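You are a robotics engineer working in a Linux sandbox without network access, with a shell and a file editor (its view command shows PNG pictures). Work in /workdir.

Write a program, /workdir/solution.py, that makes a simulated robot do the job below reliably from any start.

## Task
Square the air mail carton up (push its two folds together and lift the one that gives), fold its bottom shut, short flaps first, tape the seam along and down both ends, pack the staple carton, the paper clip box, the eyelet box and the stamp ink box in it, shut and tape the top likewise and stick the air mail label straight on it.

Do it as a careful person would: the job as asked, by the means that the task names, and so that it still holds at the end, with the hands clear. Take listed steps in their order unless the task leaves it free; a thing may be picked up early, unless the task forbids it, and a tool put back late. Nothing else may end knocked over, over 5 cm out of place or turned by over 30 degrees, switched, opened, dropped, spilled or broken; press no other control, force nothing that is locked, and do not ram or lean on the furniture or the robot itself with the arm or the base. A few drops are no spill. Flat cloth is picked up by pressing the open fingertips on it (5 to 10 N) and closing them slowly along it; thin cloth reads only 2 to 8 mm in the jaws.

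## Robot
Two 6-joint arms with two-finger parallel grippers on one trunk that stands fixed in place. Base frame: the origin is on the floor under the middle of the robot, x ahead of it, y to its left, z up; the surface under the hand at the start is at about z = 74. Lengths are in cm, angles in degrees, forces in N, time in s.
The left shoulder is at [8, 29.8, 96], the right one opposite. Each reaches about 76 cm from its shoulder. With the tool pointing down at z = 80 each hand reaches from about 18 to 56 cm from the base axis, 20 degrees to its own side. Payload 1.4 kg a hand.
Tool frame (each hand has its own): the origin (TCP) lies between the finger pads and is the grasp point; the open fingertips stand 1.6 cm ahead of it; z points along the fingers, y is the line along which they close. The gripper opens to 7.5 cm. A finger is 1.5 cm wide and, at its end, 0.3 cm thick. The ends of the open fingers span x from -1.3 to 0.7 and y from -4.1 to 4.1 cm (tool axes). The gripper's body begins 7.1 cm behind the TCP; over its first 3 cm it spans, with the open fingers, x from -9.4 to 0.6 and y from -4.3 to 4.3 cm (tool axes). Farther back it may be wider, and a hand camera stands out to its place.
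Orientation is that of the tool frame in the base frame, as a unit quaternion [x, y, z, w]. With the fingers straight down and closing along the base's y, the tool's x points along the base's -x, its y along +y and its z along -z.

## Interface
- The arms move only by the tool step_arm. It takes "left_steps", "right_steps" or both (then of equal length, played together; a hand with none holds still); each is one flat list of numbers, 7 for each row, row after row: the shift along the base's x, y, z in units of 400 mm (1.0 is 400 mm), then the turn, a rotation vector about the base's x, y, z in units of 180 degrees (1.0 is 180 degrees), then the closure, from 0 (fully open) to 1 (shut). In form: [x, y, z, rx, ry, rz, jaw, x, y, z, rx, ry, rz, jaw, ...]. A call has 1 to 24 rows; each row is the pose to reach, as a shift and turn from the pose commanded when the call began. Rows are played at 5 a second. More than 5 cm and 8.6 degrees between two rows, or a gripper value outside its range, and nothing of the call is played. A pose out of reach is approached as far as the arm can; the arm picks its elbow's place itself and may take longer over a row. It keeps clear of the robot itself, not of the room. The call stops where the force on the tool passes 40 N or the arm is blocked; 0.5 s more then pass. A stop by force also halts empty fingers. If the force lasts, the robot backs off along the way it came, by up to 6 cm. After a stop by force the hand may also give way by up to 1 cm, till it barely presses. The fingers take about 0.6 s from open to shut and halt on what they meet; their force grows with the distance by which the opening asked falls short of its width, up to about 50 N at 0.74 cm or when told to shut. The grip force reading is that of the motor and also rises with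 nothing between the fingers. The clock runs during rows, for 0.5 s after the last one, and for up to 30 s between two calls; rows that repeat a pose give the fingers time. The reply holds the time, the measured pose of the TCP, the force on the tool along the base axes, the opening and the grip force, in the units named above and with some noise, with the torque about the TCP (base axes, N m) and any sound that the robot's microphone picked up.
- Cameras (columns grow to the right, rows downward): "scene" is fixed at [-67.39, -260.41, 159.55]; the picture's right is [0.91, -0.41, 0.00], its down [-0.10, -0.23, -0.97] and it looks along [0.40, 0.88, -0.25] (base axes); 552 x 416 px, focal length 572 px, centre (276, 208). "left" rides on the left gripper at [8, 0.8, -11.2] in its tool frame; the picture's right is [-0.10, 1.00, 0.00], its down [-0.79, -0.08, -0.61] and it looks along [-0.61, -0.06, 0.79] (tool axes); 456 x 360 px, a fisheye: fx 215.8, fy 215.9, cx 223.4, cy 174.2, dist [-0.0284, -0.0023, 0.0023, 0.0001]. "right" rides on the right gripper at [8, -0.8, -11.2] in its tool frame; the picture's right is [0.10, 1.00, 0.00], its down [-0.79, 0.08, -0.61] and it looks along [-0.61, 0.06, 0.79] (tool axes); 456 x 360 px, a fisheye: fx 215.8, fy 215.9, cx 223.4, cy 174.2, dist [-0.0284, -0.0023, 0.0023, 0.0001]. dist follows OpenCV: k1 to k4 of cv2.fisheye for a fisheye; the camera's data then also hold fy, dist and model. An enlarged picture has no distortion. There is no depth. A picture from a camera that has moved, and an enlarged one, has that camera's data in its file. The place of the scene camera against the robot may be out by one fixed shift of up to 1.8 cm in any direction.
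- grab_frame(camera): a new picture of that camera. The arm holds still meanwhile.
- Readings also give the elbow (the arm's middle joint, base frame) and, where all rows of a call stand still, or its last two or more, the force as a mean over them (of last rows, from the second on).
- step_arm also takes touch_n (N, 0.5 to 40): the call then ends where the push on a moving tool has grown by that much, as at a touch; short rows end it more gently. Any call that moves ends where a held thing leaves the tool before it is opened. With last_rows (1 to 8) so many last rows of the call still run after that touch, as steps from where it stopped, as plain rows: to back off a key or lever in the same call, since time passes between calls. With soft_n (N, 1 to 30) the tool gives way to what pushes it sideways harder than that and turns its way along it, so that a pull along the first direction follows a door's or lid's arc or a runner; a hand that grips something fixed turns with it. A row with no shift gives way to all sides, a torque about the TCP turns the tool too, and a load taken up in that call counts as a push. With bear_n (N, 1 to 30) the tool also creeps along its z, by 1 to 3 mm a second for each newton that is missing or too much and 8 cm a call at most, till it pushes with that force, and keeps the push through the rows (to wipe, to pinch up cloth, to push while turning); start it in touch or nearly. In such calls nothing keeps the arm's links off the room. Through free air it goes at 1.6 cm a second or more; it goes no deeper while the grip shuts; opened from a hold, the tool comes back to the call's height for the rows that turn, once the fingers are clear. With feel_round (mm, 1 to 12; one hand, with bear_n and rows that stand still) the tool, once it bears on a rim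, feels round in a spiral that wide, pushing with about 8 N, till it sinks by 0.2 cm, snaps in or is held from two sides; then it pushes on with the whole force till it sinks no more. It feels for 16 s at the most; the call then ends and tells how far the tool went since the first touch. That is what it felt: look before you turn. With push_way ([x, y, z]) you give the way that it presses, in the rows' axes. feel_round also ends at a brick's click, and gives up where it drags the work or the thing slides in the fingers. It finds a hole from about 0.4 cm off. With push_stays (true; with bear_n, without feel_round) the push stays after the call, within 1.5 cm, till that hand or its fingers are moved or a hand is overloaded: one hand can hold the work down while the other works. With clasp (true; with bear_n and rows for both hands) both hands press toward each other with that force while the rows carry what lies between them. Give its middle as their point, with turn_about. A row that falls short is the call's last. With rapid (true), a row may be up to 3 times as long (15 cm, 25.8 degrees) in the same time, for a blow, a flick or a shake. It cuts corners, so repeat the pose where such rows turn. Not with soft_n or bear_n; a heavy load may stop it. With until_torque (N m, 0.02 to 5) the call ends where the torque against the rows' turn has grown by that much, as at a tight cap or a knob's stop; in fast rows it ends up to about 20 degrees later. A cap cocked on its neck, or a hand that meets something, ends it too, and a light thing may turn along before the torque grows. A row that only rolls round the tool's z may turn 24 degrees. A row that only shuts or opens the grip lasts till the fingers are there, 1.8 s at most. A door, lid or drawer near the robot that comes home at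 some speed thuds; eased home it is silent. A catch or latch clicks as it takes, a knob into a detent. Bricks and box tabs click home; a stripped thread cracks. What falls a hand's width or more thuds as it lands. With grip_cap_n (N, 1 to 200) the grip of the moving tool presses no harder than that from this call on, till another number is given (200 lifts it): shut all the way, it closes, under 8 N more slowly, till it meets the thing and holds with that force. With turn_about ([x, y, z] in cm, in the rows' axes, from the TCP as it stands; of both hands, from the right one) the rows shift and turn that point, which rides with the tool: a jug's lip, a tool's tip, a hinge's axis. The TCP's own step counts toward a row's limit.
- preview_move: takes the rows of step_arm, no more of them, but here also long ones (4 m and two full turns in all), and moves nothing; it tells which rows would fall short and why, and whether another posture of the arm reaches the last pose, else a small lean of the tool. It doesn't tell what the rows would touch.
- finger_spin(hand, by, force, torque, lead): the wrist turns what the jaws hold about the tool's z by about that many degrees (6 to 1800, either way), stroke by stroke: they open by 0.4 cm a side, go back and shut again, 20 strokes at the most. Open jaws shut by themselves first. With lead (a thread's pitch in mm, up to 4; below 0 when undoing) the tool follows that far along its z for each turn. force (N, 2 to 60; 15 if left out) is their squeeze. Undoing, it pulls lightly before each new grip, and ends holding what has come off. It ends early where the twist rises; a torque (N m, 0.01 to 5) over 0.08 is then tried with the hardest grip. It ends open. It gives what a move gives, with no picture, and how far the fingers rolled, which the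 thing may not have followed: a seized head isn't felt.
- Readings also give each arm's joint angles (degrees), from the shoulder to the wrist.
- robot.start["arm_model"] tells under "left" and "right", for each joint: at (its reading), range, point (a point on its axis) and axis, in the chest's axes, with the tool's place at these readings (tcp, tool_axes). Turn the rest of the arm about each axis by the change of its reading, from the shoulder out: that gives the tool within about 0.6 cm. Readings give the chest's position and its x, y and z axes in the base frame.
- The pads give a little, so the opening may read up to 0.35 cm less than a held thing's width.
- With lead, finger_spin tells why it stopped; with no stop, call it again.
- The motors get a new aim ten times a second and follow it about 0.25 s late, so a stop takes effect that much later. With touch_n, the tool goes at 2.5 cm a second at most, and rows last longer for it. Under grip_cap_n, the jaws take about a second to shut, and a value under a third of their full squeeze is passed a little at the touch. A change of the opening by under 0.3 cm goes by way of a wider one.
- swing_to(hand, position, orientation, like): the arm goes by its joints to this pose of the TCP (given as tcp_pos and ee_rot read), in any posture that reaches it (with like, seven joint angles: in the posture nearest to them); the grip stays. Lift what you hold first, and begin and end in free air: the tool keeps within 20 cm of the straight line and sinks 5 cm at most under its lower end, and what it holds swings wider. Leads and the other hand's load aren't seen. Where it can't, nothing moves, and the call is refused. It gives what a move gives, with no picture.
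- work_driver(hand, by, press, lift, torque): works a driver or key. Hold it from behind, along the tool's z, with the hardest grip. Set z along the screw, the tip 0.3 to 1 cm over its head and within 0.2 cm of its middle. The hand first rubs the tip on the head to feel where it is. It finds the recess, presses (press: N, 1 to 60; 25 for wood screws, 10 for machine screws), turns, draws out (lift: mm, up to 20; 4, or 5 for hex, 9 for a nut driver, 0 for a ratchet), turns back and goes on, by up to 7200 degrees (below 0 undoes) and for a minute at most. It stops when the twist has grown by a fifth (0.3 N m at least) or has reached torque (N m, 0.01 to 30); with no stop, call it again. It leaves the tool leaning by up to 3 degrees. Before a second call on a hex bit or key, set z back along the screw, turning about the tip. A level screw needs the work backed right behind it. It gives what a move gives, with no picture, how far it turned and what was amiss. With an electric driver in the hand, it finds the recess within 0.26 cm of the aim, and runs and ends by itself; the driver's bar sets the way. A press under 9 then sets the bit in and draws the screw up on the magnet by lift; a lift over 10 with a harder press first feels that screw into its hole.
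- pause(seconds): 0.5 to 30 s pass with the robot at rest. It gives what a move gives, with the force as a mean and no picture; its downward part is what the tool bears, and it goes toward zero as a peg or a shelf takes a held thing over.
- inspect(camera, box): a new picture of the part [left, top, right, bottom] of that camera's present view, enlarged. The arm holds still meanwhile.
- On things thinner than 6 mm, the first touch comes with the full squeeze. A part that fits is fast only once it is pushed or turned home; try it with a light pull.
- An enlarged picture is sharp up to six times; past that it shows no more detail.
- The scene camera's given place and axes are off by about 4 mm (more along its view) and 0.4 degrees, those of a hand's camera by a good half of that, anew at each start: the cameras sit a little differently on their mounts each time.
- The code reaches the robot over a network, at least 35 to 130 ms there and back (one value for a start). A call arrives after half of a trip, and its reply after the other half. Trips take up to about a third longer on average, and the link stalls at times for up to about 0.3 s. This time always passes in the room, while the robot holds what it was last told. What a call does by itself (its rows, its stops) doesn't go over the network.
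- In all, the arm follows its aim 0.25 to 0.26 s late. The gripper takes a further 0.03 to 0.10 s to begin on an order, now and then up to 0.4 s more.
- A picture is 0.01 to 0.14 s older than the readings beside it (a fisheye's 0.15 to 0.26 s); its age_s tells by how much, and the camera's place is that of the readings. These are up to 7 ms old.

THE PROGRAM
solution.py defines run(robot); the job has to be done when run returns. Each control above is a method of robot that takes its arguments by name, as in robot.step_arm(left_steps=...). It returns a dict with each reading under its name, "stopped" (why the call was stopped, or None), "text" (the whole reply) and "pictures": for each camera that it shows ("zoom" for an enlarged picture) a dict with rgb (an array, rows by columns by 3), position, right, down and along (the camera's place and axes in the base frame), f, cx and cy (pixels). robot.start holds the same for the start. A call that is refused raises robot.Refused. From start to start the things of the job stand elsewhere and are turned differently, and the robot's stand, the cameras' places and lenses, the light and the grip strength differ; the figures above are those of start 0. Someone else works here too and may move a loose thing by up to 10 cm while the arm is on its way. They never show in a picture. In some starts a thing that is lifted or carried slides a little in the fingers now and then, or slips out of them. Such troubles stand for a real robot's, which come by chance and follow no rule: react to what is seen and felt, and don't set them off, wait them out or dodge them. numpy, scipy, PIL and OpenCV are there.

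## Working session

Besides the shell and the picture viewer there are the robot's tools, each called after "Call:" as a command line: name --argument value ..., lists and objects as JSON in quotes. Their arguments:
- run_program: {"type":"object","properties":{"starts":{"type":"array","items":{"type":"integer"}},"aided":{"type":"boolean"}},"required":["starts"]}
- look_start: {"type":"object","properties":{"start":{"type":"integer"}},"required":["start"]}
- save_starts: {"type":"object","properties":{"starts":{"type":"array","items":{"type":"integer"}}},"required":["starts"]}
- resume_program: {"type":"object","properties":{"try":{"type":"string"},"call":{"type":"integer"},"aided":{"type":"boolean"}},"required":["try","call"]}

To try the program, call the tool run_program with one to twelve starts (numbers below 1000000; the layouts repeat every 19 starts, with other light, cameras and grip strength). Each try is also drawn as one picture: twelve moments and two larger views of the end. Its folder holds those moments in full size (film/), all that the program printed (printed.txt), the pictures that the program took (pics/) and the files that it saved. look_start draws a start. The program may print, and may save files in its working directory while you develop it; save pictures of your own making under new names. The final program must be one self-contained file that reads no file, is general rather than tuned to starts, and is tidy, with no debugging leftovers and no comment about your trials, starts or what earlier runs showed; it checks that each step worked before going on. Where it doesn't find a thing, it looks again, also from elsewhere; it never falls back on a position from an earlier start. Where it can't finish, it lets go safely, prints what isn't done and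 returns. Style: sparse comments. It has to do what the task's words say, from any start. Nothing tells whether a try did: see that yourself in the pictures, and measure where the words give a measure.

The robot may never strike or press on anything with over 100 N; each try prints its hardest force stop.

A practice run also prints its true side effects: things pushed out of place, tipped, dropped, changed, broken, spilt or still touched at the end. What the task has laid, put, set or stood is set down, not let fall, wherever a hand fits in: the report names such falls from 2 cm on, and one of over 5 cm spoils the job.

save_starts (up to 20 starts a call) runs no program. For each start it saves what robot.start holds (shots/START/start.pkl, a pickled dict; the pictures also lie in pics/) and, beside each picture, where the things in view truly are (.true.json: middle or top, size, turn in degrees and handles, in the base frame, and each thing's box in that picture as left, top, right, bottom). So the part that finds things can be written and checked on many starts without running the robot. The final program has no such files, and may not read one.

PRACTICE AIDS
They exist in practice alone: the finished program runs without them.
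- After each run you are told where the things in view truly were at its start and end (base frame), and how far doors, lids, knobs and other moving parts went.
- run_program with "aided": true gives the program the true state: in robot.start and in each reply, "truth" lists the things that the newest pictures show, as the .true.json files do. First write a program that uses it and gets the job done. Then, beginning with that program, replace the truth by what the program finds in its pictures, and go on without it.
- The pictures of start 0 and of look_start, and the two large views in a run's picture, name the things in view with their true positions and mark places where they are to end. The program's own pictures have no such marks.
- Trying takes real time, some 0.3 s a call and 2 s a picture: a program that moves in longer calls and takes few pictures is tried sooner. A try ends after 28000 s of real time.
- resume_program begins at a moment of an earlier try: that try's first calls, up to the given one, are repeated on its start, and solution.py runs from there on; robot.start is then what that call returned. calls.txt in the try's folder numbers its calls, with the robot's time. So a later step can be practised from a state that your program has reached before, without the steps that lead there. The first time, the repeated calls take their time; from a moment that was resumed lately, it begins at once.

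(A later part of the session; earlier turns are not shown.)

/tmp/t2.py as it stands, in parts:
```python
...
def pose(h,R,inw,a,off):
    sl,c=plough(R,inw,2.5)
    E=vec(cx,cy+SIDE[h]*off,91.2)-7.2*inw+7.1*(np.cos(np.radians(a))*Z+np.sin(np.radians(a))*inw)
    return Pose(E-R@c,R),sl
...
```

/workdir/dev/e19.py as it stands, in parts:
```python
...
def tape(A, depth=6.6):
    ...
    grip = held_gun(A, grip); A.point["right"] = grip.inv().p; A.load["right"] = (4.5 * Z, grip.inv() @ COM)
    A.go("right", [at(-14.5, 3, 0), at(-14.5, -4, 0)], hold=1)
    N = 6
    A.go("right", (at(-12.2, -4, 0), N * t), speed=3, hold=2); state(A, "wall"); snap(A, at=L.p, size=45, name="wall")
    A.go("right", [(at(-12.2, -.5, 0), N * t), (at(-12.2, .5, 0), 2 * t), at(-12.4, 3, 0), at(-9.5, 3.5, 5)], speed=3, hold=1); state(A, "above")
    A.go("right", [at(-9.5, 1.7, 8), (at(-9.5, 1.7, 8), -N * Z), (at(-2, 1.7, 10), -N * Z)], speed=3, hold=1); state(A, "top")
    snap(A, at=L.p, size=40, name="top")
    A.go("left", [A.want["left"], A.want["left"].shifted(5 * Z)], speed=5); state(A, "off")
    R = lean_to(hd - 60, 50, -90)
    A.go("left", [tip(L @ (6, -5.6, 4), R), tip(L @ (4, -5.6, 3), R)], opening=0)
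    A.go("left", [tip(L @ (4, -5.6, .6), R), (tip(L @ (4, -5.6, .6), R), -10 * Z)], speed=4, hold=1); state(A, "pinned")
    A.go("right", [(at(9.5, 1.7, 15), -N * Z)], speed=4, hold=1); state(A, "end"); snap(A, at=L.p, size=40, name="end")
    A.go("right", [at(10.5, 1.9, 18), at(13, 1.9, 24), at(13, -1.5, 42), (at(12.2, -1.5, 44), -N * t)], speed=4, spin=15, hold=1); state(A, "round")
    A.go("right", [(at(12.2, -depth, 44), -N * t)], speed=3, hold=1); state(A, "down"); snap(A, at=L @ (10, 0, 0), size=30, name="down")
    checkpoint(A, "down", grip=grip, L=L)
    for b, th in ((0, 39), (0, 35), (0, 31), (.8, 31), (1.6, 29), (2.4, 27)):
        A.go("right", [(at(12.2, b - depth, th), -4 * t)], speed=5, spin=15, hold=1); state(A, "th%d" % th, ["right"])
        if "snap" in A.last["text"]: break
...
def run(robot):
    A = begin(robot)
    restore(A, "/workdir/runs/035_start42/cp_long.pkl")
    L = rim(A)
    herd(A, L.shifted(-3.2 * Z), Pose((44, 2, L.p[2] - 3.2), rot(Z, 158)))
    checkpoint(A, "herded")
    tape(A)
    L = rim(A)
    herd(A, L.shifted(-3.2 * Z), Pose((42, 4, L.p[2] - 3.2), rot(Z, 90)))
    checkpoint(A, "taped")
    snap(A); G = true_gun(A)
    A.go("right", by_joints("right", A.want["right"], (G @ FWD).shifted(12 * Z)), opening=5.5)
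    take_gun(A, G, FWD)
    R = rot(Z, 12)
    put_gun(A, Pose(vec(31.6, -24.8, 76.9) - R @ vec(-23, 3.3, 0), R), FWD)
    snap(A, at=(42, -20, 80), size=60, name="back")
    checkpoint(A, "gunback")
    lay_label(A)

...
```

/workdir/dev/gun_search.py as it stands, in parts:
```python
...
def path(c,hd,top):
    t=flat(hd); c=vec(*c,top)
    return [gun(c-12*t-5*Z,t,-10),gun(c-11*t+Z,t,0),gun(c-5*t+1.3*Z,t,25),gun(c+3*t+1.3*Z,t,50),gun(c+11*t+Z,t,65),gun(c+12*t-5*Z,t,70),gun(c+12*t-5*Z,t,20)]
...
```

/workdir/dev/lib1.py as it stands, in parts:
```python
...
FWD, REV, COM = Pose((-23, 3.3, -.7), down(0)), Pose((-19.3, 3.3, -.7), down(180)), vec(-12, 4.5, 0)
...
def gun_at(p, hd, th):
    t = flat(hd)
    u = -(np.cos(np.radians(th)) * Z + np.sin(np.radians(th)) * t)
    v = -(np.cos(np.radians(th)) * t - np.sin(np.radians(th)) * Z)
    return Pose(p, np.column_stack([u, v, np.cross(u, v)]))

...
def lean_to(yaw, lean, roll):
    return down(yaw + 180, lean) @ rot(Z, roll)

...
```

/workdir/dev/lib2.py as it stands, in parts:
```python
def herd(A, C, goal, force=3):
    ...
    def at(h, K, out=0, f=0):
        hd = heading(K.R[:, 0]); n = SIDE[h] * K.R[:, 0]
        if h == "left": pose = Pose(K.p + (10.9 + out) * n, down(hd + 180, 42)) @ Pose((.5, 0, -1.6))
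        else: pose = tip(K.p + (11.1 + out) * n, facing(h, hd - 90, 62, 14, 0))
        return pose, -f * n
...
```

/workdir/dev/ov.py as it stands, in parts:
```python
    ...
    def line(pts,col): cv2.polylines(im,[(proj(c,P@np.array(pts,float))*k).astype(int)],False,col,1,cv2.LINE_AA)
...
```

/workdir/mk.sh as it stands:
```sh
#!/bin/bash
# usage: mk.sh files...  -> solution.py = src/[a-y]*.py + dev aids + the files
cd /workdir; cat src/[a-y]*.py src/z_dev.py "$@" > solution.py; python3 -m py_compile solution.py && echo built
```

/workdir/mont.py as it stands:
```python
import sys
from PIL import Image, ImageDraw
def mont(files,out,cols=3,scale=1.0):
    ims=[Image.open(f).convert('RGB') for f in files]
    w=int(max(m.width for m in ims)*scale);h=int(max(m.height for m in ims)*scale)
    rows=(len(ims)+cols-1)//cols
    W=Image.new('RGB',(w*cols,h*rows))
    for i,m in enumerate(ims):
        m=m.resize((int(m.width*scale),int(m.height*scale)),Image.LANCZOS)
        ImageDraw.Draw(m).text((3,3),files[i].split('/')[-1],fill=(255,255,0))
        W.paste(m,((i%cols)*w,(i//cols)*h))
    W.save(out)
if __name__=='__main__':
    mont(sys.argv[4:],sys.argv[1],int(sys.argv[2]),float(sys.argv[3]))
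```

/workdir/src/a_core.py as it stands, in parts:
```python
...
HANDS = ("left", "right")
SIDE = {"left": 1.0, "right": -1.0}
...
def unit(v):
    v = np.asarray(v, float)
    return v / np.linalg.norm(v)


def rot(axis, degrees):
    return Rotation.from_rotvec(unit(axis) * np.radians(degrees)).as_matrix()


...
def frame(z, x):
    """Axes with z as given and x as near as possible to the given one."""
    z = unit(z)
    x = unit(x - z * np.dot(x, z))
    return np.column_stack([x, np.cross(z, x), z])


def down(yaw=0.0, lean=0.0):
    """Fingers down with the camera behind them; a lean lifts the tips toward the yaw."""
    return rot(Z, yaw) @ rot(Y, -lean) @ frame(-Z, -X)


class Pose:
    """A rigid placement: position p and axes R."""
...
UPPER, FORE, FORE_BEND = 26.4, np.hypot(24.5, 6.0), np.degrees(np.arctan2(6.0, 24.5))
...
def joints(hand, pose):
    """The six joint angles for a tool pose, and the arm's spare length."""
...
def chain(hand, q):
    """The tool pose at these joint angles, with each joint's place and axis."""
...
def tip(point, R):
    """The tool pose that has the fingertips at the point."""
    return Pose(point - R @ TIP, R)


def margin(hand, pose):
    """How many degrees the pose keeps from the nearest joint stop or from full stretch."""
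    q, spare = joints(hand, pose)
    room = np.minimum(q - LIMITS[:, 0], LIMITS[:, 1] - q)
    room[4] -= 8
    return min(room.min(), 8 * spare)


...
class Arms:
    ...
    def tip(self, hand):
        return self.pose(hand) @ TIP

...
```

View /workdir/pics/m.png

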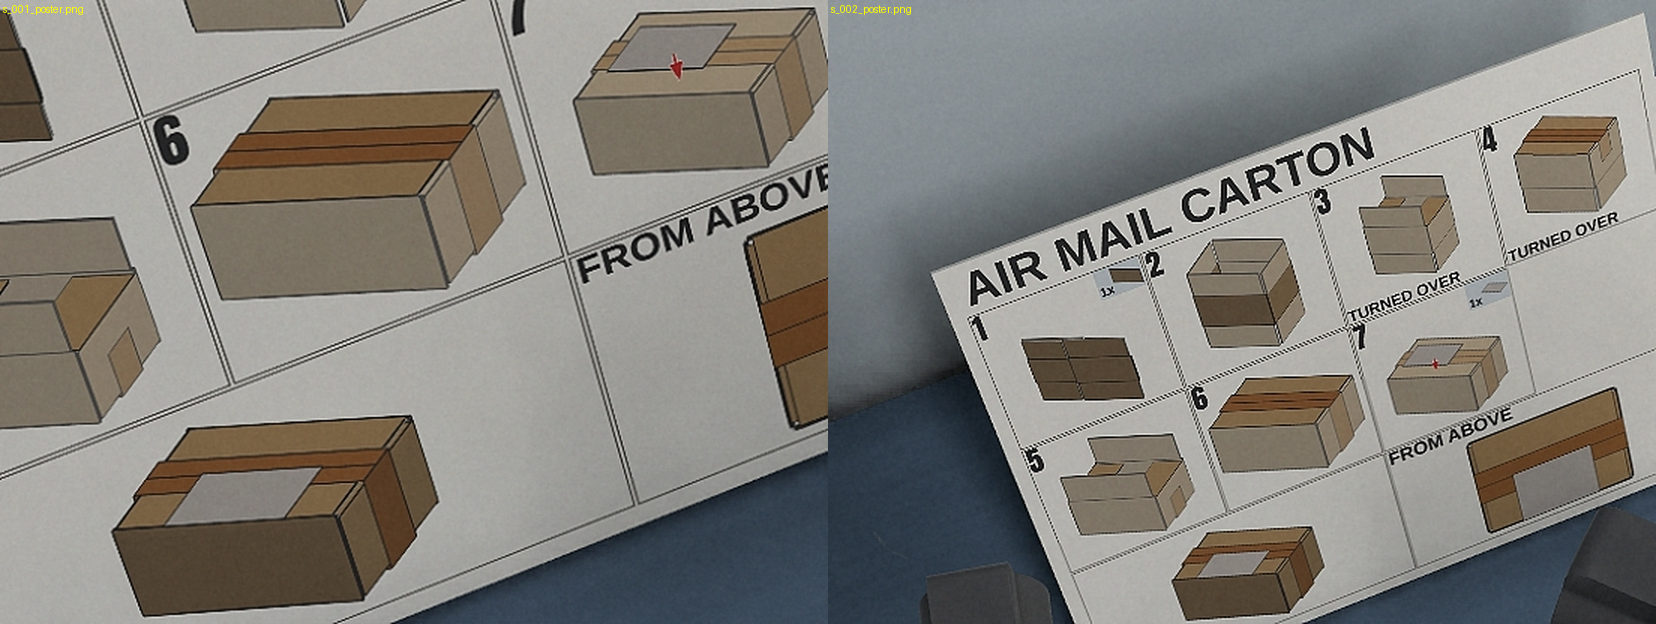

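```bash
cd /workdir
cat dev/ov.py dev/geo.py dev/tables.py | head -90; python3 mont.py pics/m.png 3 1.0 shots/0/pics/000_scene.png shots/1/pics/000_scene.png shots/11/pics/000_scene.png shots/7/pics/000_scene.png shots/6/pics/000_scene.png shots/9/pics/000_scene.png
```

```text
import sys,json,glob; sys.path.insert(0,'/workdir/src')
from a_core import *
exec(open('/workdir/dev/lib1.py').read())
def proj(pic,P):
    P=np.asarray(P,float)-np.array(pic['position']); x,y,z=P@np.array(pic['right']),P@np.array(pic['down']),P@np.array(pic['along'])
    return np.stack([pic['cx']+pic['f']*x/z,pic['cy']+pic['f']*y/z],-1)
def find(run,s):
    a=cv2.imread(s)
    for f in glob.glob(run+'/pics/*zoom.png'):
        b=cv2.imread(f)
        if b.shape==a.shape and np.abs(a.astype(int)-b).mean()<1: return a,json.load(open(f[:-3]+'json'))
run='runs/012_start42'
outs=[]
for s,P in (('s_039_q1set.png',clasp_poses(vec(42,-4,86.1),0,120,out=4)['right']),('s_036_q1turned.png',clasp_poses(vec(42,-4,89.8),0,120)['right']),('s_030_carried.png',tip(vec(39.5,-1,83.2),facing('right',0,80,42,-90)))):
    im,c=find(run,run+'/'+s); c=c.get('camera',c) if 'position' not in c else c
    k=2; im=cv2.resize(cv2.convertScaleAbs(im,alpha=1.9),None,fx=k,fy=k,interpolation=cv2.INTER_CUBIC)
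    def line(pts,col): cv2.polylines(im,[(proj(c,P@np.array(pts,float))*k).astype(int)],False,col,1,cv2.LINE_AA)
    line([(-9.4,4.3,-7.1),(.6,4.3,-7.1),(.6,-4.3,-7.1),(-9.4,-4.3,-7.1),(-9.4,4.3,-7.1)],(0,255,0))
    line([(-9.4,9,-10),(.6,9,-10),(.6,-9,-10),(-9.4,-9,-10),(-9.4,9,-10)],(0,255,255))
    line([(0,3.9,1.6),(0,-3.9,1.6)],(0,0,255))
    outs.append(im[100:800,350:1100])
cv2.imwrite('pics/m.png',np.hstack(outs))
exec(open('/workdir/src/a_core.py').read()); exec(open('/workdir/dev/lib1.py').read())
np.set_printoptions(precision=1, suppress=True, linewidth=200)
from scipy.spatial import ConvexHull, cKDTree
def hull_pts(P, n=7):
    P=np.array(P,float); H=ConvexHull(P); out=[]
    for s in H.simplices:
        for i in range(n+1):
            for j in range(n+1-i):
                out.append((i*P[s[0]]+j*P[s[1]]+(n-i-j)*P[s[2]])/n)
    return np.unique(np.round(out,2),axis=0)
def box(x,y,z): return [[a,b,c] for a in x for b in y for c in z]
def hand_parts(h,opening=0):
    o=opening/2; parts={}
    for s in (-1,1):
        parts['f%d'%s]=hull_pts(box((-1.3,.7),(s*o,s*(o+.3)),(1.6,))+box((-9.4,.6),(s*o,s*(o+3.7)),(-7,)))
    parts['body']=hull_pts(box((-9.4,.6),(-4.3,4.3),(-7.1,-10.1)))
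    parts['wrist']=hull_pts([[-4.4+3.6*np.cos(t),3.6*np.sin(t),z] for t in np.arange(8)*np.pi/4 for z in (-10,-20)],5)
    y=.8*SIDE[h]
    parts['cam']=hull_pts(box((7,10.3),(y-1.6,y+1.6),(-10,-13.2)),3)
    return parts
def hand_pts(h,opening=0): return np.vstack(list(hand_parts(h,opening).values()))
def dist(P,Q): return cKDTree(P).query(Q)[0].min()
def seg(a,b,n=8): return np.linspace(a,b,n)
HP={(h,o):hand_pts(h,o)[::3] for h in HANDS for o in (0,2.2,3.2,7.5)}
def arm_cloud(h,P,o=0):
    pl=chain(h,joints(h,P)[0])[1]
    c=np.vstack([seg(pl[1],pl[2]),seg(pl[2],pl[3]),seg(pl[3],pl[4],3)])
    H=P@HP[(h,o)]
    return np.vstack([c,H]),np.r_[np.full(len(c),4.2),np.zeros(len(H))]
GUN=np.vstack([hull_pts(box((-29.5,-17.4),(2.2,4.4),(-1.6,1.6)),4),hull_pts([[-10.8+5.5*np.cos(t),5.75+5.5*np.sin(t),w] for t in np.arange(10)*np.pi/5 for w in (-2.9,2.9)],2),hull_pts(box((-1.25,1.25),(-1.25,2.2),(-2.9,2.9)),2)])
def cloud_dist(a,b):
    return (np.linalg.norm(a[0][:,None]-b[0][None],axis=2)-a[1][:,None]-b[1][None]).min()
def join(*cs): return np.vstack([c[0] for c in cs]),np.concatenate([c[1] for c in cs])
def gun_cloud(G): return G@GUN,np.zeros(len(GUN))
def lean_to(yaw,lean,roll):
    """body leaning toward yaw; roll 0 has the camera on the lean's side"""
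    return down(yaw+180,lean)@rot(Z,roll)
import pickle,numpy as np,cv2,sys
sys.path.insert(0,'/workdir')
from tools_truth import things
def proj(pic,P):
    P=P-np.array(pic['position']); x,y,z=P@np.array(pic['right']),P@np.array(pic['down']),P@np.array(pic['along'])
    if 'dist' in pic:
        r=np.hypot(x,y)+1e-9; t=np.arctan2(r,z); k=pic['dist']; td=t*(1+k[0]*t**2+k[1]*t**4+k[2]*t**6+k[3]*t**8)
        return pic['cx']+pic['f']*td*x/r,pic['cy']+pic['fy']*td*y/r
    return pic['cx']+pic['f']*x/z,pic['cy']+pic['f']*y/z
s=2.6; ims=[]
xs,ys=np.meshgrid(np.arange(95,0,-1/s),np.arange(70,-70,-1/s),indexing='ij')
for n in range(19):
    st=pickle.load(open(f'shots/{n}/start.pkl','rb'))['pictures']
    P=np.stack([xs,ys,np.full_like(xs,74)],-1)
    u,v=proj(st['scene'],P)
    im=cv2.remap(st['scene']['rgb'],u.astype('f4'),v.astype('f4'),cv2.INTER_LINEAR)[:,:,::-1].copy()
    px=lambda x,y:(int((70-y)*s),int((95-x)*s))
    for x in (20,40,60): cv2.line(im,px(x,70),px(x,-70),(0,255,255),1)
    cv2.line(im,px(0,0),px(95,0),(0,255,255),1)
    T=things(n)
    cv2.putText(im,str(n),(3,16),0,.6,(255,255,255),2)
    ims.append(im)
    print(n,' '.join('%s(%.0f,%.0f)'%(k.split()[0][:4],*t['centre'][:2]) for k,t in T.items() if k.split()[0] in('staple','paper','eyelet','stamp')), 'inside',T.get('air mail carton inside',{}).get('top'),T.get('air mail carton inside',{}).get('yaw'))
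ims.append(ims[0]*0)
cv2.imwrite('pics/m.png',np.vstack([np.hstack(ims[i:i+5]) for i in range(0,20,5)]))
```

View /workdir/pics/m.png

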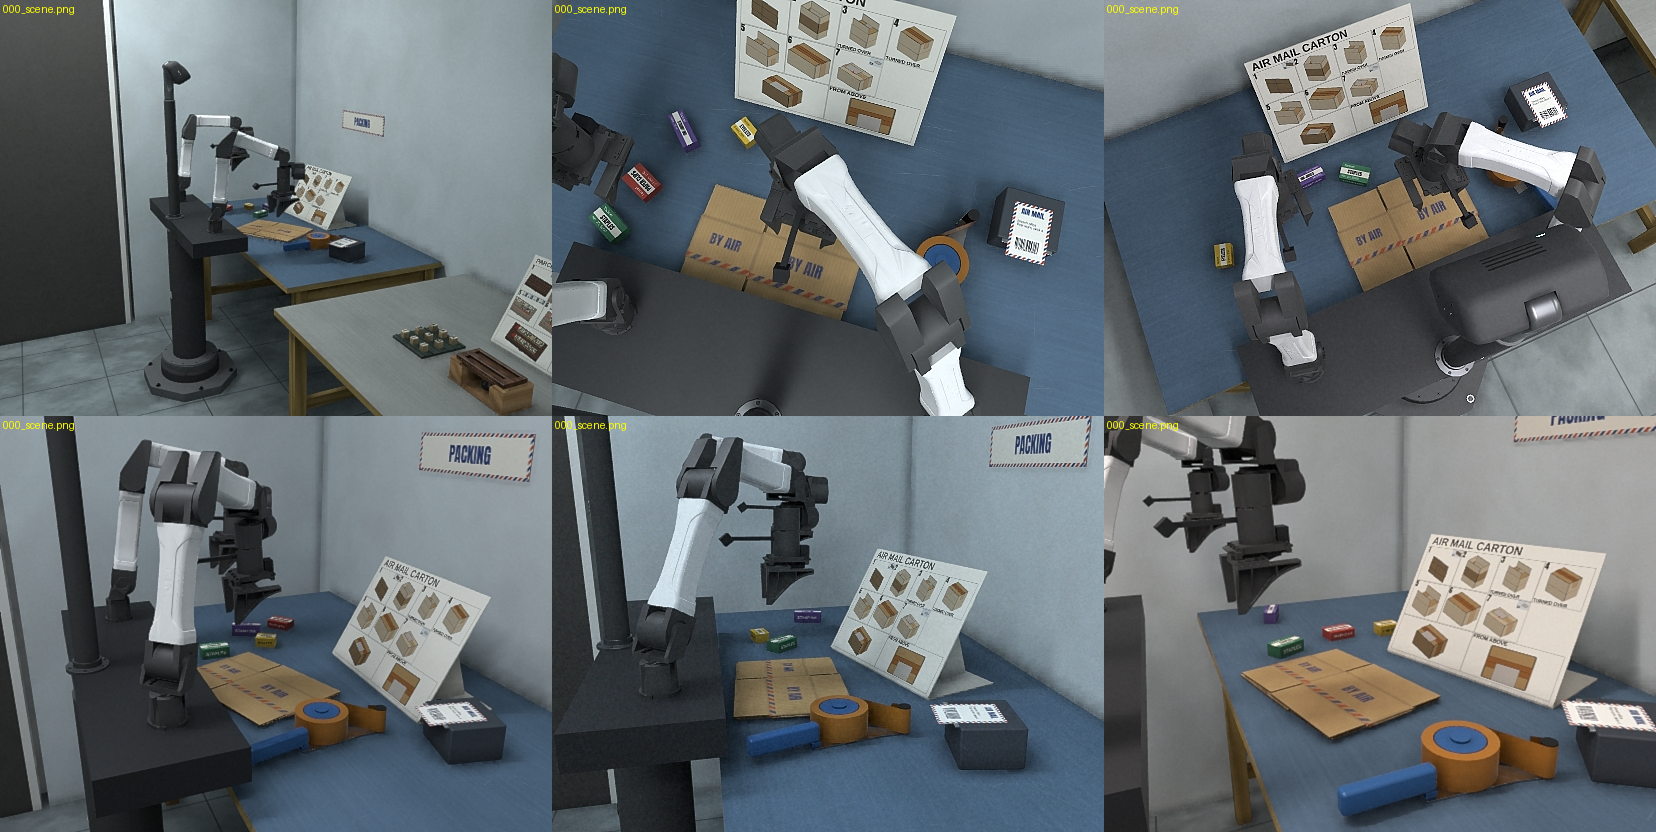

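```bash
cd /workdir && cat > src/c_room.py <<'E'


# ---------------------------------------------------------------- keeping clear of things

def beads(a, b, radius, count):
    return [(*point, radius) for point in np.linspace(a, b, count)]


def placed(pose, balls):
    return np.column_stack([pose @ balls[:, :3], balls[:, 3]])


def hand_balls(hand, opening):
    """The gripper as balls (x, y, z, radius) in the tool frame."""
    balls = beads((-4.4, 0, -10), (-4.4, 0, -17), 3.1, 3) + beads((0, 0, -16), (8.5, 0.8 * SIDE[hand], -11.9), 0.9, 5)
    balls += [(8.5, 0.8 * SIDE[hand], -11.9, 1.9)]
    for side in (-1, 1):
        balls += beads((-7.8, 2.7 * side, -8.5), (-0.9, 2.7 * side, -8.5), 2.0, 3)
        for z, flare, thick, count in ((1.3, -0.9, 0.3, 2), (0, -1.9, 0.5, 2), (-1.5, -3.1, 0.7, 3), (-3, -4.9, 1.4, 4),
                                       (-4.4, -7.5, 2.1, 4), (-6, -9.3, 3.2, 4)):
            y, r = side * (opening + thick) / 2, max(thick / 2, 0.3)
            balls += beads((0.65 - r, y, z), (flare + r, y, z), r, count)
    return np.array(balls)


def arm_balls(hand, pose, opening=0.0):
    """The forearm, wrist and gripper as balls in the base frame."""
    _, (_, shoulder, elbow, knuckle, wrist, _), axes = chain(hand, joints(hand, pose)[0])
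    bend = knuckle - rot(axes[2], FORE_BEND) @ unit(knuckle - elbow) * 24.5
    balls = beads(shoulder, elbow, 4.5, 5) + beads(bend, knuckle, 4.0, 7) + beads(wrist, wrist + 5.5 * axes[4], 3.6, 3)
    return np.vstack([balls, placed(pose, hand_balls(hand, opening))])


def apart(a, b):
    return (np.linalg.norm(a[:, None, :3] - b[None, :, :3], axis=2) - a[:, None, 3] - b[None, :, 3]).min()


class Block:
    """A box-shaped obstacle."""

    def __init__(self, pose, size, middle=(0, 0, 0)):
        self.pose, self.half = pose @ Pose(middle), np.array(size) / 2

    def apart(self, balls):
        out = np.abs((balls[:, :3] - self.pose.p) @ self.pose.R) - self.half
        return (np.linalg.norm(np.maximum(out, 0), axis=1) + np.minimum(out.max(axis=1), 0) - balls[:, 3]).min()


BEAM = Block(Pose((0, 0, 85)), (24, 80, 8))
E
cat > dev/ov2.py <<'E'
import sys,pickle; sys.path.insert(0,'/workdir')
for f in('a_core','c_room'): exec(open('/workdir/src/%s.py'%f).read())
def proj(pic,P):
    P=np.asarray(P,float)-np.array(pic['position']); x,y,z=P@np.array(pic['right']),P@np.array(pic['down']),P@np.array(pic['along'])
    return np.stack([pic['cx']+pic['f']*x/z,pic['cy']+pic['f']*y/z],-1),pic['f']/z
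outs=[]
for s in (1,7,6,9):
    st=pickle.load(open('shots/%d/start.pkl'%s,'rb')); c=st['pictures']['scene']; k=1.7
    im=cv2.resize(cv2.convertScaleAbs(c['rgb'][:,:,::-1],alpha=1.5),None,fx=k,fy=k,interpolation=cv2.INTER_CUBIC)
    for h in HANDS:
        if h=='left' and s!=1: continue
        P=Pose(st[h+'_tcp_pos'],Rotation.from_quat(st[h+'_ee_rot']).as_matrix())
        B=arm_balls(h,P,7.5); uv,sc=proj(c,B[:,:3])
        for p,r in zip(uv,sc*B[:,3]): cv2.circle(im,tuple((p*k).astype(int)),int(r*k),(0,255,0),1)
    C=np.array([[x,y,z] for x in(-1,1) for y in(-1,1) for z in(-1,1)])
    uv,_=proj(c,BEAM.pose@(C*BEAM.half))
    for i in range(8):
        for j in range(i):
            if np.abs(C[i]-C[j]).sum()==2: cv2.line(im,tuple((uv[i]*k).astype(int)),tuple((uv[j]*k).astype(int)),(0,255,255),1)
    outs.append(im)
cv2.imwrite('pics/m.png',np.vstack([np.hstack(outs[:2]),np.hstack(outs[2:])]))
E
python3 dev/ov2.py
```

```text
(no output)
```

View /workdir/pics/m.png

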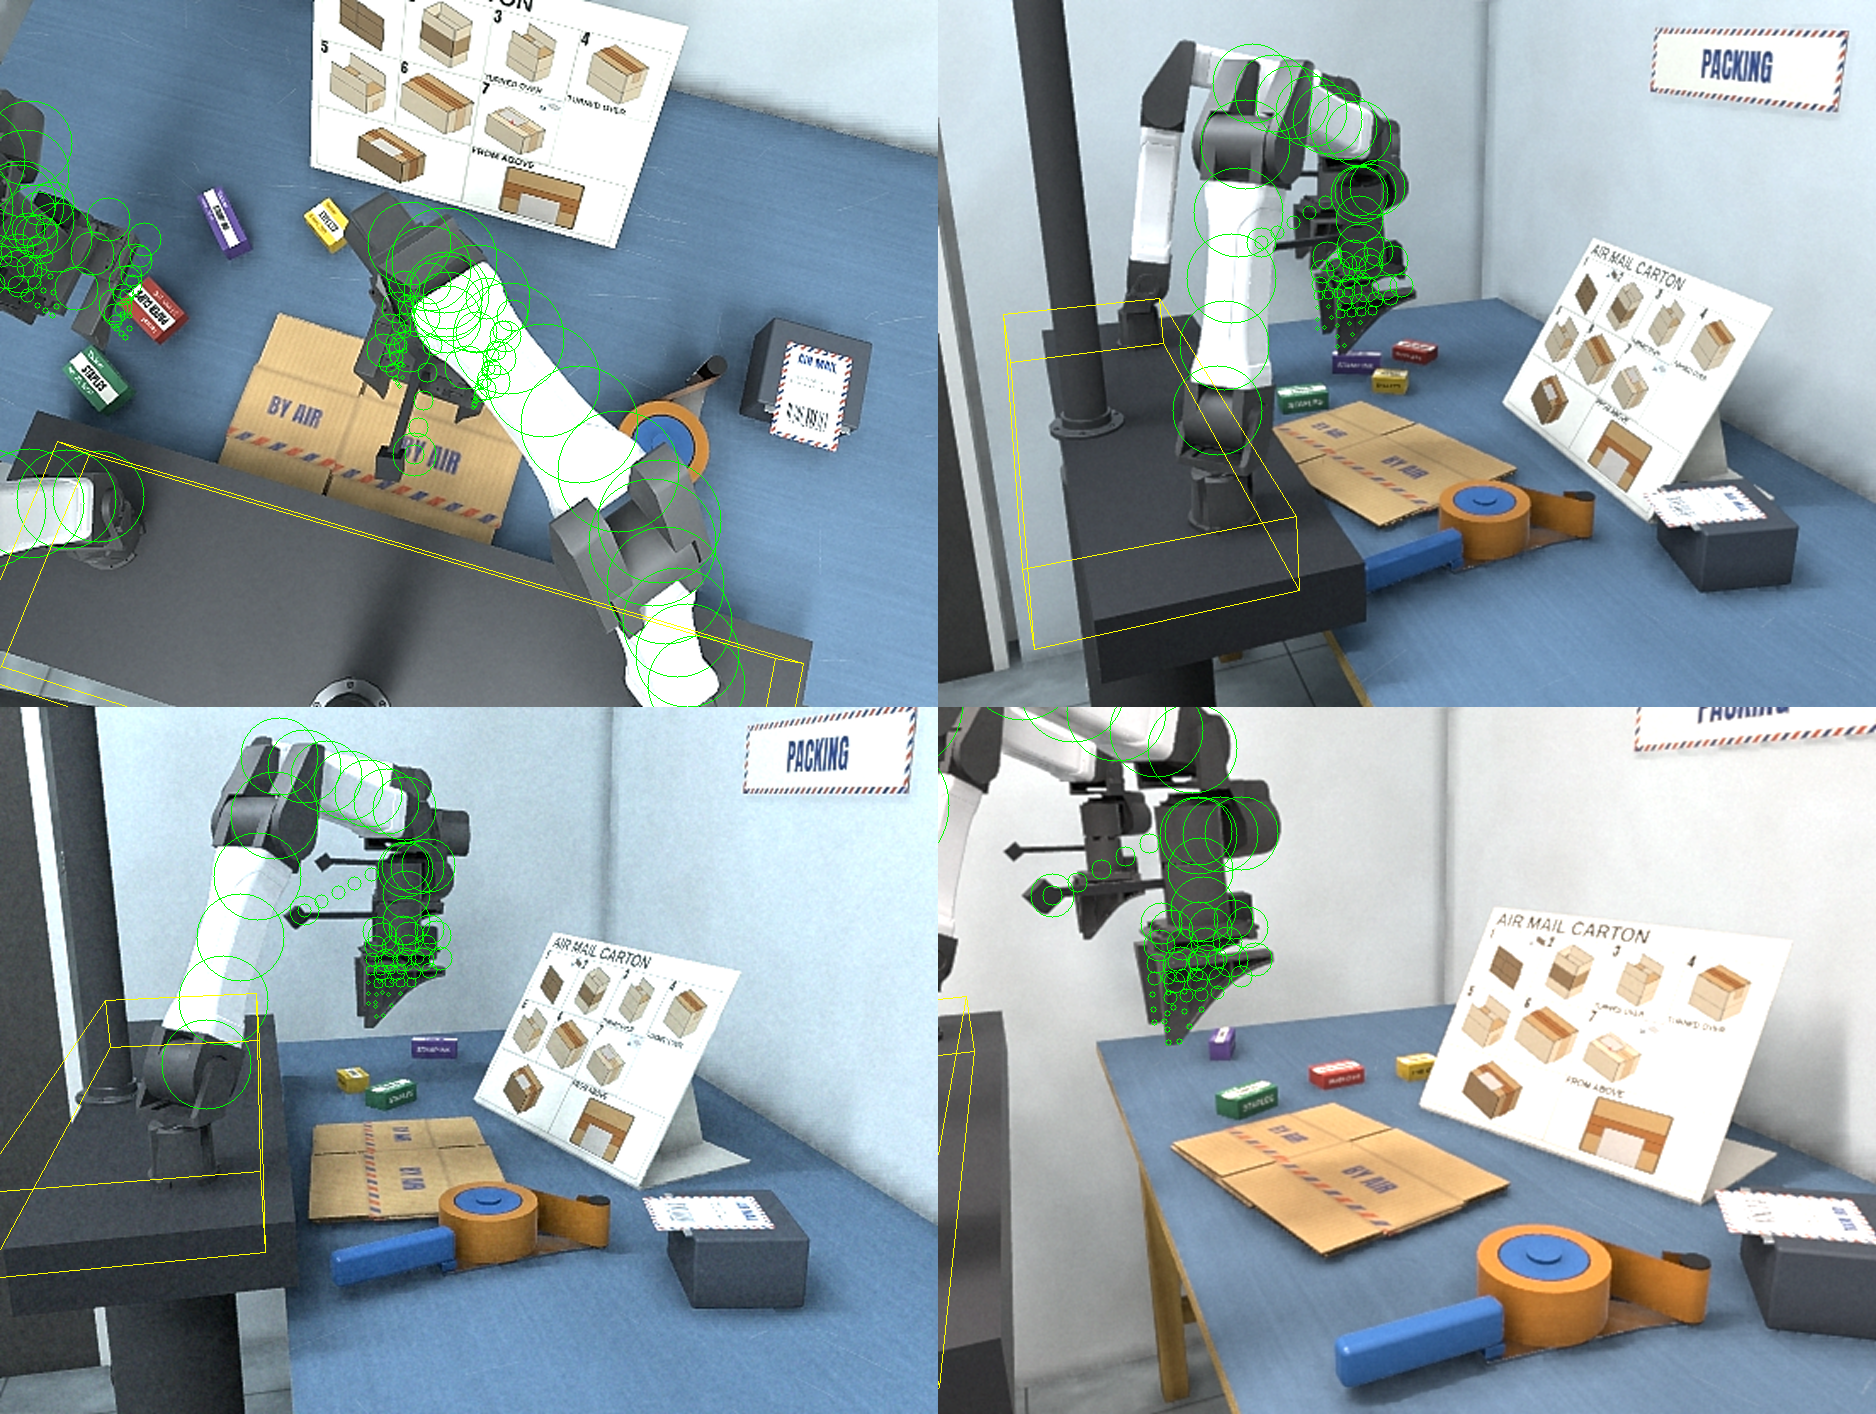

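```bash
cd /workdir && python3 - <<'E'
import pickle,numpy as np
def tri(obs):
    A=np.zeros((3,3));b=np.zeros(3)
    for s,(u,v) in obs:
        c=pickle.load(open('shots/%d/start.pkl'%s,'rb'))['pictures']['scene']
        d=np.array(c['along'])+np.array(c['right'])*(u/1.7-c['cx'])/c['f']+np.array(c['down'])*(v/1.7-c['cy'])/c['f']; d/=np.linalg.norm(d)
        M=np.eye(3)-np.outer(d,d); A+=M; b+=M@np.array(c['position'])
    return np.linalg.solve(A,b).round(1)
print(tri([(1,(812,641)),(7,(425,562)),(6,(298,553))]), tri([(7,(428,625)),(6,(299,581))]), tri([(1,(36,411)),(7,(262,313)),(6,(275,311)),(9,(64,305))]))
print(tri([(7,(158,622)),(1,(760,840))]))
E
```

```text
[ 15.7 -43.1  83. ] [ 14.8 -50.8  83. ] [16.2 45.4 84.4]
[ -6.2 -41.   82.9]
```

```bash
cd /workdir && python3 - <<'E'
s=open('src/c_room.py').read()
s=s.replace("beads((0, 0, -16), (8.5, 0.8 * SIDE[hand], -11.9), 0.9, 5)","beads((0, 0, -11.9), (6, 0.8 * SIDE[hand], -11.9), 0.8, 4)")
s=s.replace("BEAM = Block(Pose((0, 0, 85)), (24, 80, 8))","BEAM = Block(Pose((2, 0, 81.5)), (28, 90, 7))")
s=s.replace("beads(shoulder, elbow, 4.5, 5) + beads(bend, knuckle, 4.0, 7) + beads(wrist, wrist + 5.5 * axes[4], 3.6, 3)","beads(shoulder, elbow, 4.2, 6) + beads(bend, knuckle, 3.8, 8) + beads(wrist, wrist + 5 * axes[4], 3.5, 3)")
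s+='''GUN_BALLS = np.array(beads((-28.2, 3.3, 0), (-18, 3.3, 0), 1.9, 5) + beads((0, 0, -1.6), (0, 0, 1.6), 1.4, 3)
                     + beads((-13, -0.5, -2), (-3, 0, -2), 1.2, 5) + beads((-1.2, 2, -2), (-1.2, 2, 2), 0.7, 3)
                     + [(-10.8 + 3.9 * np.cos(t), 5.75 + 3.9 * np.sin(t), w, 1.7)
                        for t in np.arange(10) * np.pi / 5 for w in (-1.3, 1.3)])
'''
open('src/c_room.py','w').write(s)
E
cat > dev/tape_search.py <<'E'
for f in('src/a_core','src/c_room','dev/lib1'): exec(open('/workdir/%s.py'%f).read())
np.set_printoptions(precision=0, suppress=True, linewidth=200)
K1=[(-15,5,5),(-14.5,-4,0),(-12.2,-4,0),(-12.4,3,0),(-2,1.7,10)]
K2=[(-2,1.7,10),(4,1.7,12),(9.5,1.7,15),(13,1.9,24),(13,-1.5,42),(12.2,-6.6,44),(12.2,-6.6,31),(15,-6,40),(16,4,20)]
def check(cx,cy,z,hd,pin=(4,-60,50,-90),grip=REV):
    L=Pose((cx,cy,z),rot(Z,hd))
    H=tip(L@(6.5,0,.8),lean_to(hd,42,0)); P=tip(L@(pin[0],-5.6,.6),lean_to(hd+pin[1],pin[2],pin[3]))
    m=[];c=[];b=[]
    for left,o,K in((H,3.2,K1),(P,0,K2)):
        LB=arm_balls('left',left,o); b.append(BEAM.apart(LB[6:])); mm=[];cc=[]
        for a,bb,th in K:
            G=gun_at(L@(a,0,bb),hd,th); RB=np.vstack([arm_balls('right',G@grip,2.2),placed(G,GUN_BALLS)])
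            mm.append(margin('right',G@grip)); cc.append(apart(LB,RB)); b.append(BEAM.apart(RB[6:]))
        m+=[min(mm),margin('left',left)]; c.append(min(cc))
    return 'R1 %3.0f L1 %3.0f R2 %3.0f L2 %3.0f | c %4.1f %4.1f beam %4.1f'%(*m,*c,min(b))
if __name__=='__main__':
  for z in(91.2,84.4):
    for cx,cy in((44,2),(40,2),(36,2),(36,-4),(40,-4),(44,-4)):
        print(z,cx,cy,*['\n   %d %s'%(hd,check(cx,cy,z,hd)) for hd in(130,140,150,160)])
E
python3 dev/tape_search.py
```

```text
91.2 44 2 
   130 R1  48 L1  56 R2  38 L2  -6 | c  3.2 -3.5 beam 11.4 
   140 R1  41 L1  54 R2  33 L2  20 | c  3.2 -0.0 beam 10.9 
   150 R1  32 L1  54 R2  29 L2  31 | c  3.2  2.3 beam 10.8 
   160 R1  23 L1  57 R2  25 L2  34 | c  3.2  2.3 beam 10.1
91.2 40 2 
   130 R1  47 L1  48 R2  35 L2   9 | c  3.2 -3.1 beam  9.3 
   140 R1  43 L1  47 R2  32 L2  28 | c  3.2  0.1 beam  9.1 
   150 R1  33 L1  48 R2  28 L2  31 | c  3.2  2.3 beam  8.4 
   160 R1  24 L1  51 R2  24 L2  35 | c  3.2  2.3 beam  7.1
91.2 36 2 
   130 R1  39 L1  41 R2  30 L2  18 | c  3.2 -4.0 beam  7.7 
   140 R1  44 L1  41 R2  32 L2  30 | c  3.2  0.8 beam  6.1 
   150 R1  34 L1  43 R2  28 L2  31 | c  3.2  2.3 beam  4.8 
   160 R1  25 L1  47 R2  23 L2  35 | c  3.2  2.3 beam  4.0
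91.2 36 -4 
   130 R1  36 L1  49 R2  30 L2  26 | c  3.2  0.2 beam  7.7 
   140 R1  34 L1  50 R2  28 L2  31 | c  3.2  2.3 beam  6.1 
   150 R1  25 L1  53 R2  21 L2  35 | c  3.2  2.3 beam  4.8 
   160 R1  17 L1  54 R2  11 L2  40 | c  3.2  2.3 beam  4.0
91.2 40 -4 
   130 R1  44 L1  56 R2  32 L2  16 | c  3.2 -0.7 beam  9.3 
   140 R1  34 L1  56 R2  28 L2  31 | c  3.2  2.3 beam  9.1 
   150 R1  25 L1  58 R2  22 L2  34 | c  3.2  2.3 beam  8.4 
   160 R1  16 L1  57 R2  12 L2  39 | c  3.2  2.3 beam  7.1
91.2 44 -4 
   130 R1  43 L1  63 R2  32 L2  -3 | c  3.2 -0.0 beam 11.4 
   140 R1  33 L1  62 R2  29 L2  28 | c  3.2  2.3 beam 10.9 
   150 R1  24 L1  64 R2  24 L2  33 | c  3.2  2.3 beam 10.8 
   160 R1  16 L1  60 R2  14 L2  38 | c  3.2  2.3 beam 10.1
84.4 44 2 
   130 R1  33 L1  46 R2  25 L2  10 | c  3.2 -3.9 beam  6.6 
   140 R1  36 L1  45 R2  18 L2  30 | c  3.2  0.7 beam  5.8 
   150 R1  32 L1  45 R2  11 L2  31 | c  3.2  2.3 beam  5.6 
   160 R1  23 L1  47 R2   5 L2  34 | c  3.2  2.3 beam  5.8
84.4 40 2 
   130 R1  30 L1  38 R2  24 L2  22 | c  3.2 -3.5 beam  3.5 
   140 R1  32 L1  37 R2  17 L2  30 | c  3.2  0.9 beam  3.0 
   150 R1  33 L1  38 R2  10 L2  31 | c  3.2  2.3 beam  2.9 
   160 R1  24 L1  41 R2   3 L2  35 | c  3.2  2.3 beam  2.7
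84.4 36 2 
   130 R1  28 L1  31 R2  24 L2  30 | c  3.2 -2.9 beam  1.6 
   140 R1  30 L1  31 R2  16 L2  30 | c  3.2  1.2 beam  1.5 
   150 R1  32 L1  32 R2  10 L2  31 | c  3.2  2.3 beam  1.1 
   160 R1  25 L1  37 R2   3 L2  35 | c  3.2  2.3 beam  0.0
84.4 36 -4 
   130 R1  27 L1  40 R2  15 L2  30 | c  3.2  0.9 beam  1.6 
   140 R1  28 L1  41 R2   9 L2  31 | c  3.2  2.3 beam  1.5 
   150 R1  25 L1  44 R2   2 L2  35 | c  3.2  2.3 beam  1.1 
   160 R1  17 L1  49 R2  -4 L2  40 | c  3.2  2.3 beam  0.0
84.4 40 -4 
   130 R1  29 L1  47 R2  16 L2  29 | c  3.2  0.3 beam  3.5 
   140 R1  32 L1  47 R2   9 L2  31 | c  3.2  2.3 beam  3.0 
   150 R1  25 L1  49 R2   3 L2  34 | c  3.2  2.3 beam  2.9 
   160 R1  16 L1  54 R2  -4 L2  39 | c  3.2  2.3 beam  2.7
84.4 44 -4 
   130 R1  32 L1  55 R2  17 L2  14 | c  3.2 -1.0 beam  6.6 
   140 R1  33 L1  54 R2  10 L2  31 | c  3.2  2.3 beam  5.8 
   150 R1  24 L1  55 R2   4 L2  33 | c  3.2  2.3 beam  5.6 
   160 R1  16 L1  59 R2  -2 L2  38 | c  3.2  2.3 beam  5.8
```

```bash
cd /workdir && cat > /tmp/t.py <<'E'
exec(open('/workdir/dev/tape_search.py').read().split("if __name__")[0])
import itertools
L=Pose((40,2,84.4),rot(Z,150))
for k in K2: print(k,joints('right',gun_at(L@(k[0],0,k[1]),150,k[2])@REV)[0])
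for z,cy,hd in((84.4,2,135),(84.4,2,140),(84.4,6,140),(84.4,6,145),(91.2,2,140),(91.2,6,145)):
    res={}
    for cx in(36,45):
        L=Pose((cx,cy,z),rot(Z,hd)); RB=[];mm=[]
        for a,bb,th in K2:
            G=gun_at(L@(a,0,bb),hd,th); RB.append(np.vstack([arm_balls('right',G@REV,2.2),placed(G,GUN_BALLS)])[6:]); mm.append(margin('right',G@REV))
        RB=np.vstack(RB); print(z,cy,hd,cx,'R',round(min(mm)))
        for pin in itertools.product((0,4,7),(-90,-75,-60,-45),(45,55,65),(-90,-45,0,45,90)):
            P=tip(L@(pin[0],-5.6,.6),lean_to(hd+pin[1],pin[2],pin[3])); m=margin('left',P)
            if m<15: res[pin]=(-9,m); continue
            B=arm_balls('left',P,0); c=apart(B[6:][np.linalg.norm(B[6:,:3]-P.p,axis=1)>3],RB)
            old=res.get(pin,(99,99)); res[pin]=(min(old[0],c),min(old[1],m))
    print([(p,round(float(v[0]),1),round(v[1])) for p,v in sorted(res.items(),key=lambda o:-min(o[1][0],o[1][1]/8))[:4]])
E
time python3 /tmp/t.py
```

```text
(-2, 1.7, 10) [ 33.   2. 131. -43. 117. -10.]
(4, 1.7, 12) [ 45.  -3. 137. -43. 105. -12.]
(9.5, 1.7, 15) [ 58.  -6. 139. -43.  92. -15.]
(13, 1.9, 24) [ 72.  -3. 138. -45.  78. -24.]
(13, -1.5, 42) [ 84.  12. 141. -63.  66. -42.]
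(12.2, -6.6, 44) [ 84.  25. 143. -78.  66. -44.]
(12.2, -6.6, 31) [ 76.  16. 146. -72.  74. -31.]
(15, -6, 40) [ 86.  22. 141. -73.  64. -40.]
(16, 4, 20) [ 75.  -6. 134. -38.  75. -20.]
84.4 2 135 36 R 20
84.4 2 135 45 R 21
[((7, -45, 55, -45), 3.4, 26), ((7, -60, 55, -45), 2.9, 22), ((4, -45, 55, -90), 2.7, 26), ((7, -45, 55, -90), 2.5, 25)]
84.4 2 140 36 R 16
84.4 2 140 45 R 18
[((7, -60, 45, -90), 4.3, 33), ((4, -60, 45, -90), 3.6, 30), ((7, -60, 45, -45), 3.5, 34), ((4, -45, 55, -45), 4.1, 28)]
84.4 6 140 36 R 22
84.4 6 140 45 R 23
[((7, -45, 55, -45), 3.5, 26), ((7, -60, 55, -45), 3.4, 25), ((7, -60, 45, -90), 3.1, 27), ((7, -60, 55, -90), 4.2, 24)]
84.4 6 145 36 R 18
84.4 6 145 45 R 19
[((7, -60, 45, -90), 4.3, 35), ((4, -60, 45, -90), 4.1, 34), ((7, -60, 45, -45), 3.7, 35), ((4, -45, 55, -45), 4.2, 28)]
91.2 2 140 36 R 32
91.2 2 140 45 R 33
[((4, -45, 55, -45), 3.9, 28), ((7, -45, 55, -45), 3.9, 27), ((7, -45, 45, -45), 3.2, 37), ((0, -45, 55, -45), 2.8, 29)]
91.2 6 145 36 R 33
91.2 6 145 45 R 34
[((4, -45, 55, -45), 3.7, 28), ((7, -45, 55, -45), 3.9, 27), ((7, -45, 45, -45), 3.1, 37), ((7, -60, 55, -45), 4.2, 23)]
real	0m2.336s
user	0m2.193s
sys	0m0.320s
```

```bash
cd /workdir && python3 - <<'E'
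s=open('dev/lib2.py').read()
s=s.replace("""pose = Pose(K.p + (10.9 + out) * n, down(hd + 180, 42)) @ Pose((.5, 0, -1.6))""","""pose = Pose(K.p + (np.interp(hd, (105, 143), (10.9, 11.7)) + out) * n, down(hd + 180, np.interp(hd, (105, 143), (42, 30)))) @ Pose((.5, 0, -1.6))""")
open('dev/lib2.py','w').write(s)
s=open('dev/e19.py').read()
s=s.replace("Pose((44, 2, L.p[2] - 3.2), rot(Z, 158))","Pose((41, 4, L.p[2] - 3.2), rot(Z, 143))").replace("lean_to(hd - 60, 50, -90)","lean_to(hd - 60, 45, -90)").replace("(6, -5.6, 4)","(7, -5.6, 4)").replace("(4, -5.6,","(6, -5.6,")
open('dev/e19.py','w').write(s)
E
./mk.sh dev/lib1.py dev/lib2.py dev/e19.py
```

```text
built
```

Call:
resume_program --try "035_start42" --call 264 --aided true

```text
start 42: the program crashed; ended at 609 s after 33 calls; force stops 0; side effects: air carton front top is still touched; ac gun is still touched; picture: runs/039_start42/film.png
truly, at the start (base frame, cm): staple carton middle [28.8, 49.4, 75.5], turned -51.0 degrees; air mail carton inside top [35.5, 17.0, 81.3], turned -90.0 degrees; paper clip box middle [38.0, 52.9, 75.2], turned 113.0 degrees; eyelet box middle [51.8, 34.5, 75.4], turned 41.0 degrees; stamp ink box middle [52.1, 46.6, 75.7], turned -137.0 degrees; air mail label middle [53.5, -35.0, 81.5], turned -90.0 degrees; air mail carton back bottom flap middle [31.4, 3.0, 75.1], turned to 0.0 degrees (shut 90.0, open 0.0); air mail carton right bottom flap middle [31.8, -0.5, 74.4], turned to -0.0 degrees (shut 90.0, open 0.0); air mail carton back wall middle [40.0, 3.0, 75.1], turned to 178.0 degrees (shut 90.0, open 0.0); air mail carton left bottom flap middle [31.8, 20.5, 74.8], turned to 0.0 degrees (shut 90.0, open 0.0); air mail carton right wall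 middle [40.0, -0.5, 74.4], turned to 2.0 degrees (shut 90.0, open 0.0); air mail carton left wall middle [40.0, 20.5, 74.8], turned to 2.0 degrees (shut 90.0, open 0.0); air mail carton front bottom flap middle [31.4, 17.0, 74.2], turned to 0.0 degrees (shut 90.0, open 0.0); air mail carton left top flap middle [48.2, 20.5, 74.8], turned to 0.0 degrees (shut 90.0, open 0.0); air mail carton back top flap middle [48.6, 3.0, 75.1], turned to 0.0 degrees (shut 90.0, open 0.0); blue tape gun middle [39.9, -21.6, 76.9], turned 10.0 degrees
truly, at the end (base frame, cm): air mail carton middle [47.3, 9.7, 79.2], turned -48.0 degrees; air mail label middle [52.8, -36.2, 81.5], turned -83.0 degrees; blue tape gun middle [34.4, 13.3, 100.3], turned -45.0 degrees; air mail carton left top flap middle [37.5, 10.1, 83.9], turned to 90.4 degrees (shut 90.0, open 0.0); air mail carton front top flap middle [44.7, 7.3, 84.3], turned to 90.3 degrees (shut 90.0, open 0.0); air mail carton left wall middle [35.0, 12.6, 79.2], turned to 87.3 degrees (shut 90.0, open 0.0); air mail carton back top flap middle [39.8, 2.0, 84.3], turned to 90.4 degrees (shut 90.0, open 0.0); air mail carton right top flap middle [46.9, -0.7, 83.8], turned to 91.4 degrees (shut 90.0, open 0.0); air mail carton back bottom flap middle [39.7, 2.0, 74.2], turned to 90.0 degrees (shut 90.0, open 0.0); air mail carton back wall middle [37.1, -0.4, 79.2], turned to 92.7 degrees (shut 90.0, open 0.0); air mail carton right wall middle [49.4, -3.2, 79.2], turned to 87.3 degrees (shut 90.0, open 0.0); leaflet middle [77.9, 12.0, 87.3], turned -90.0 degrees
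truly, parts that move: air mail carton back bottom flap turns from 90 (shut) to 0 (open) degrees: 0 at the start, 0 to 90 on the way, 90 at the end; air mail carton right bottom flap turns from 90 (shut) to 0 (open) degrees: -0 at the start, -0 to 89.7 on the way, 89.7 at the end; air mail carton back wall turns from 90 (shut) to 0 (open) degrees: 178 at the start, 92.6 to 178 on the way, 92.7 at the end; air mail carton left bottom flap turns from 90 (shut) to 0 (open) degrees: 0 at the start, 0 to 89.7 on the way, 89.7 at the end; air mail carton right wall turns from 90 (shut) to 0 (open) degrees: 2 at the start, 2 to 87.4 on the way, 87.3 at the end; air mail carton left wall turns from 90 (shut) to 0 (open) degrees: 2 at the start, 2 to 87.4 on the way, 87.3 at the end; air mail carton front bottom flap turns from 90 (shut) to 0 (open) degrees: 0 at the start, 0 to 90 on the way, 90 at the end; air mail carton left top flap turns from 90 (shut) to 0 (open) degrees: 0 at the start, 0 to 90.4 on the way, 90.4 at the end
Traceback (most recent call last):
  File "solution.py", line 748, in run
    tape(A)
    ~~~~^^^
  File "solution.py", line 731, in tape
    A.go("right", [at(10.5, 1.9, 18), at(13, 1.9, 24), at(13, -1.5, 42), (at(12.2, -1.5, 44), -N * t)], speed=4, spin=15, hold=1); state(A, "round")
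    ~~~~^^^^^^^^^^^^^^^^^^^^^^^^^^^^^^^^^^^^^^^^^^^^^^^^^^^^^^^^^^^^^^^^^^^^^^^^^^^^^^^^^^^^^^^^^^^^^^^^^^^^^^^^^^^^^^^^^^^^^^^^^
  File "solution.py", line 259, in go
    return self.move(**{hand: path}, **options)
           ~~~~~~~~~^^^^^^^^^^^^^^^^^^^^^^^^^^^
  File "solution.py", line 231, in move
    why = self._play(rows, options)
  File "solution.py", line 243, in _play
    self.last = self.robot.step_arm(**steps, **options)
                ~~~~~~~~~~~~~~~~~~~^^^^^^^^^^^^^^^^^^^^
  File "solution.py", line 362, in call
    raise Failed("stop")
<run_path>.Failed: stop
```

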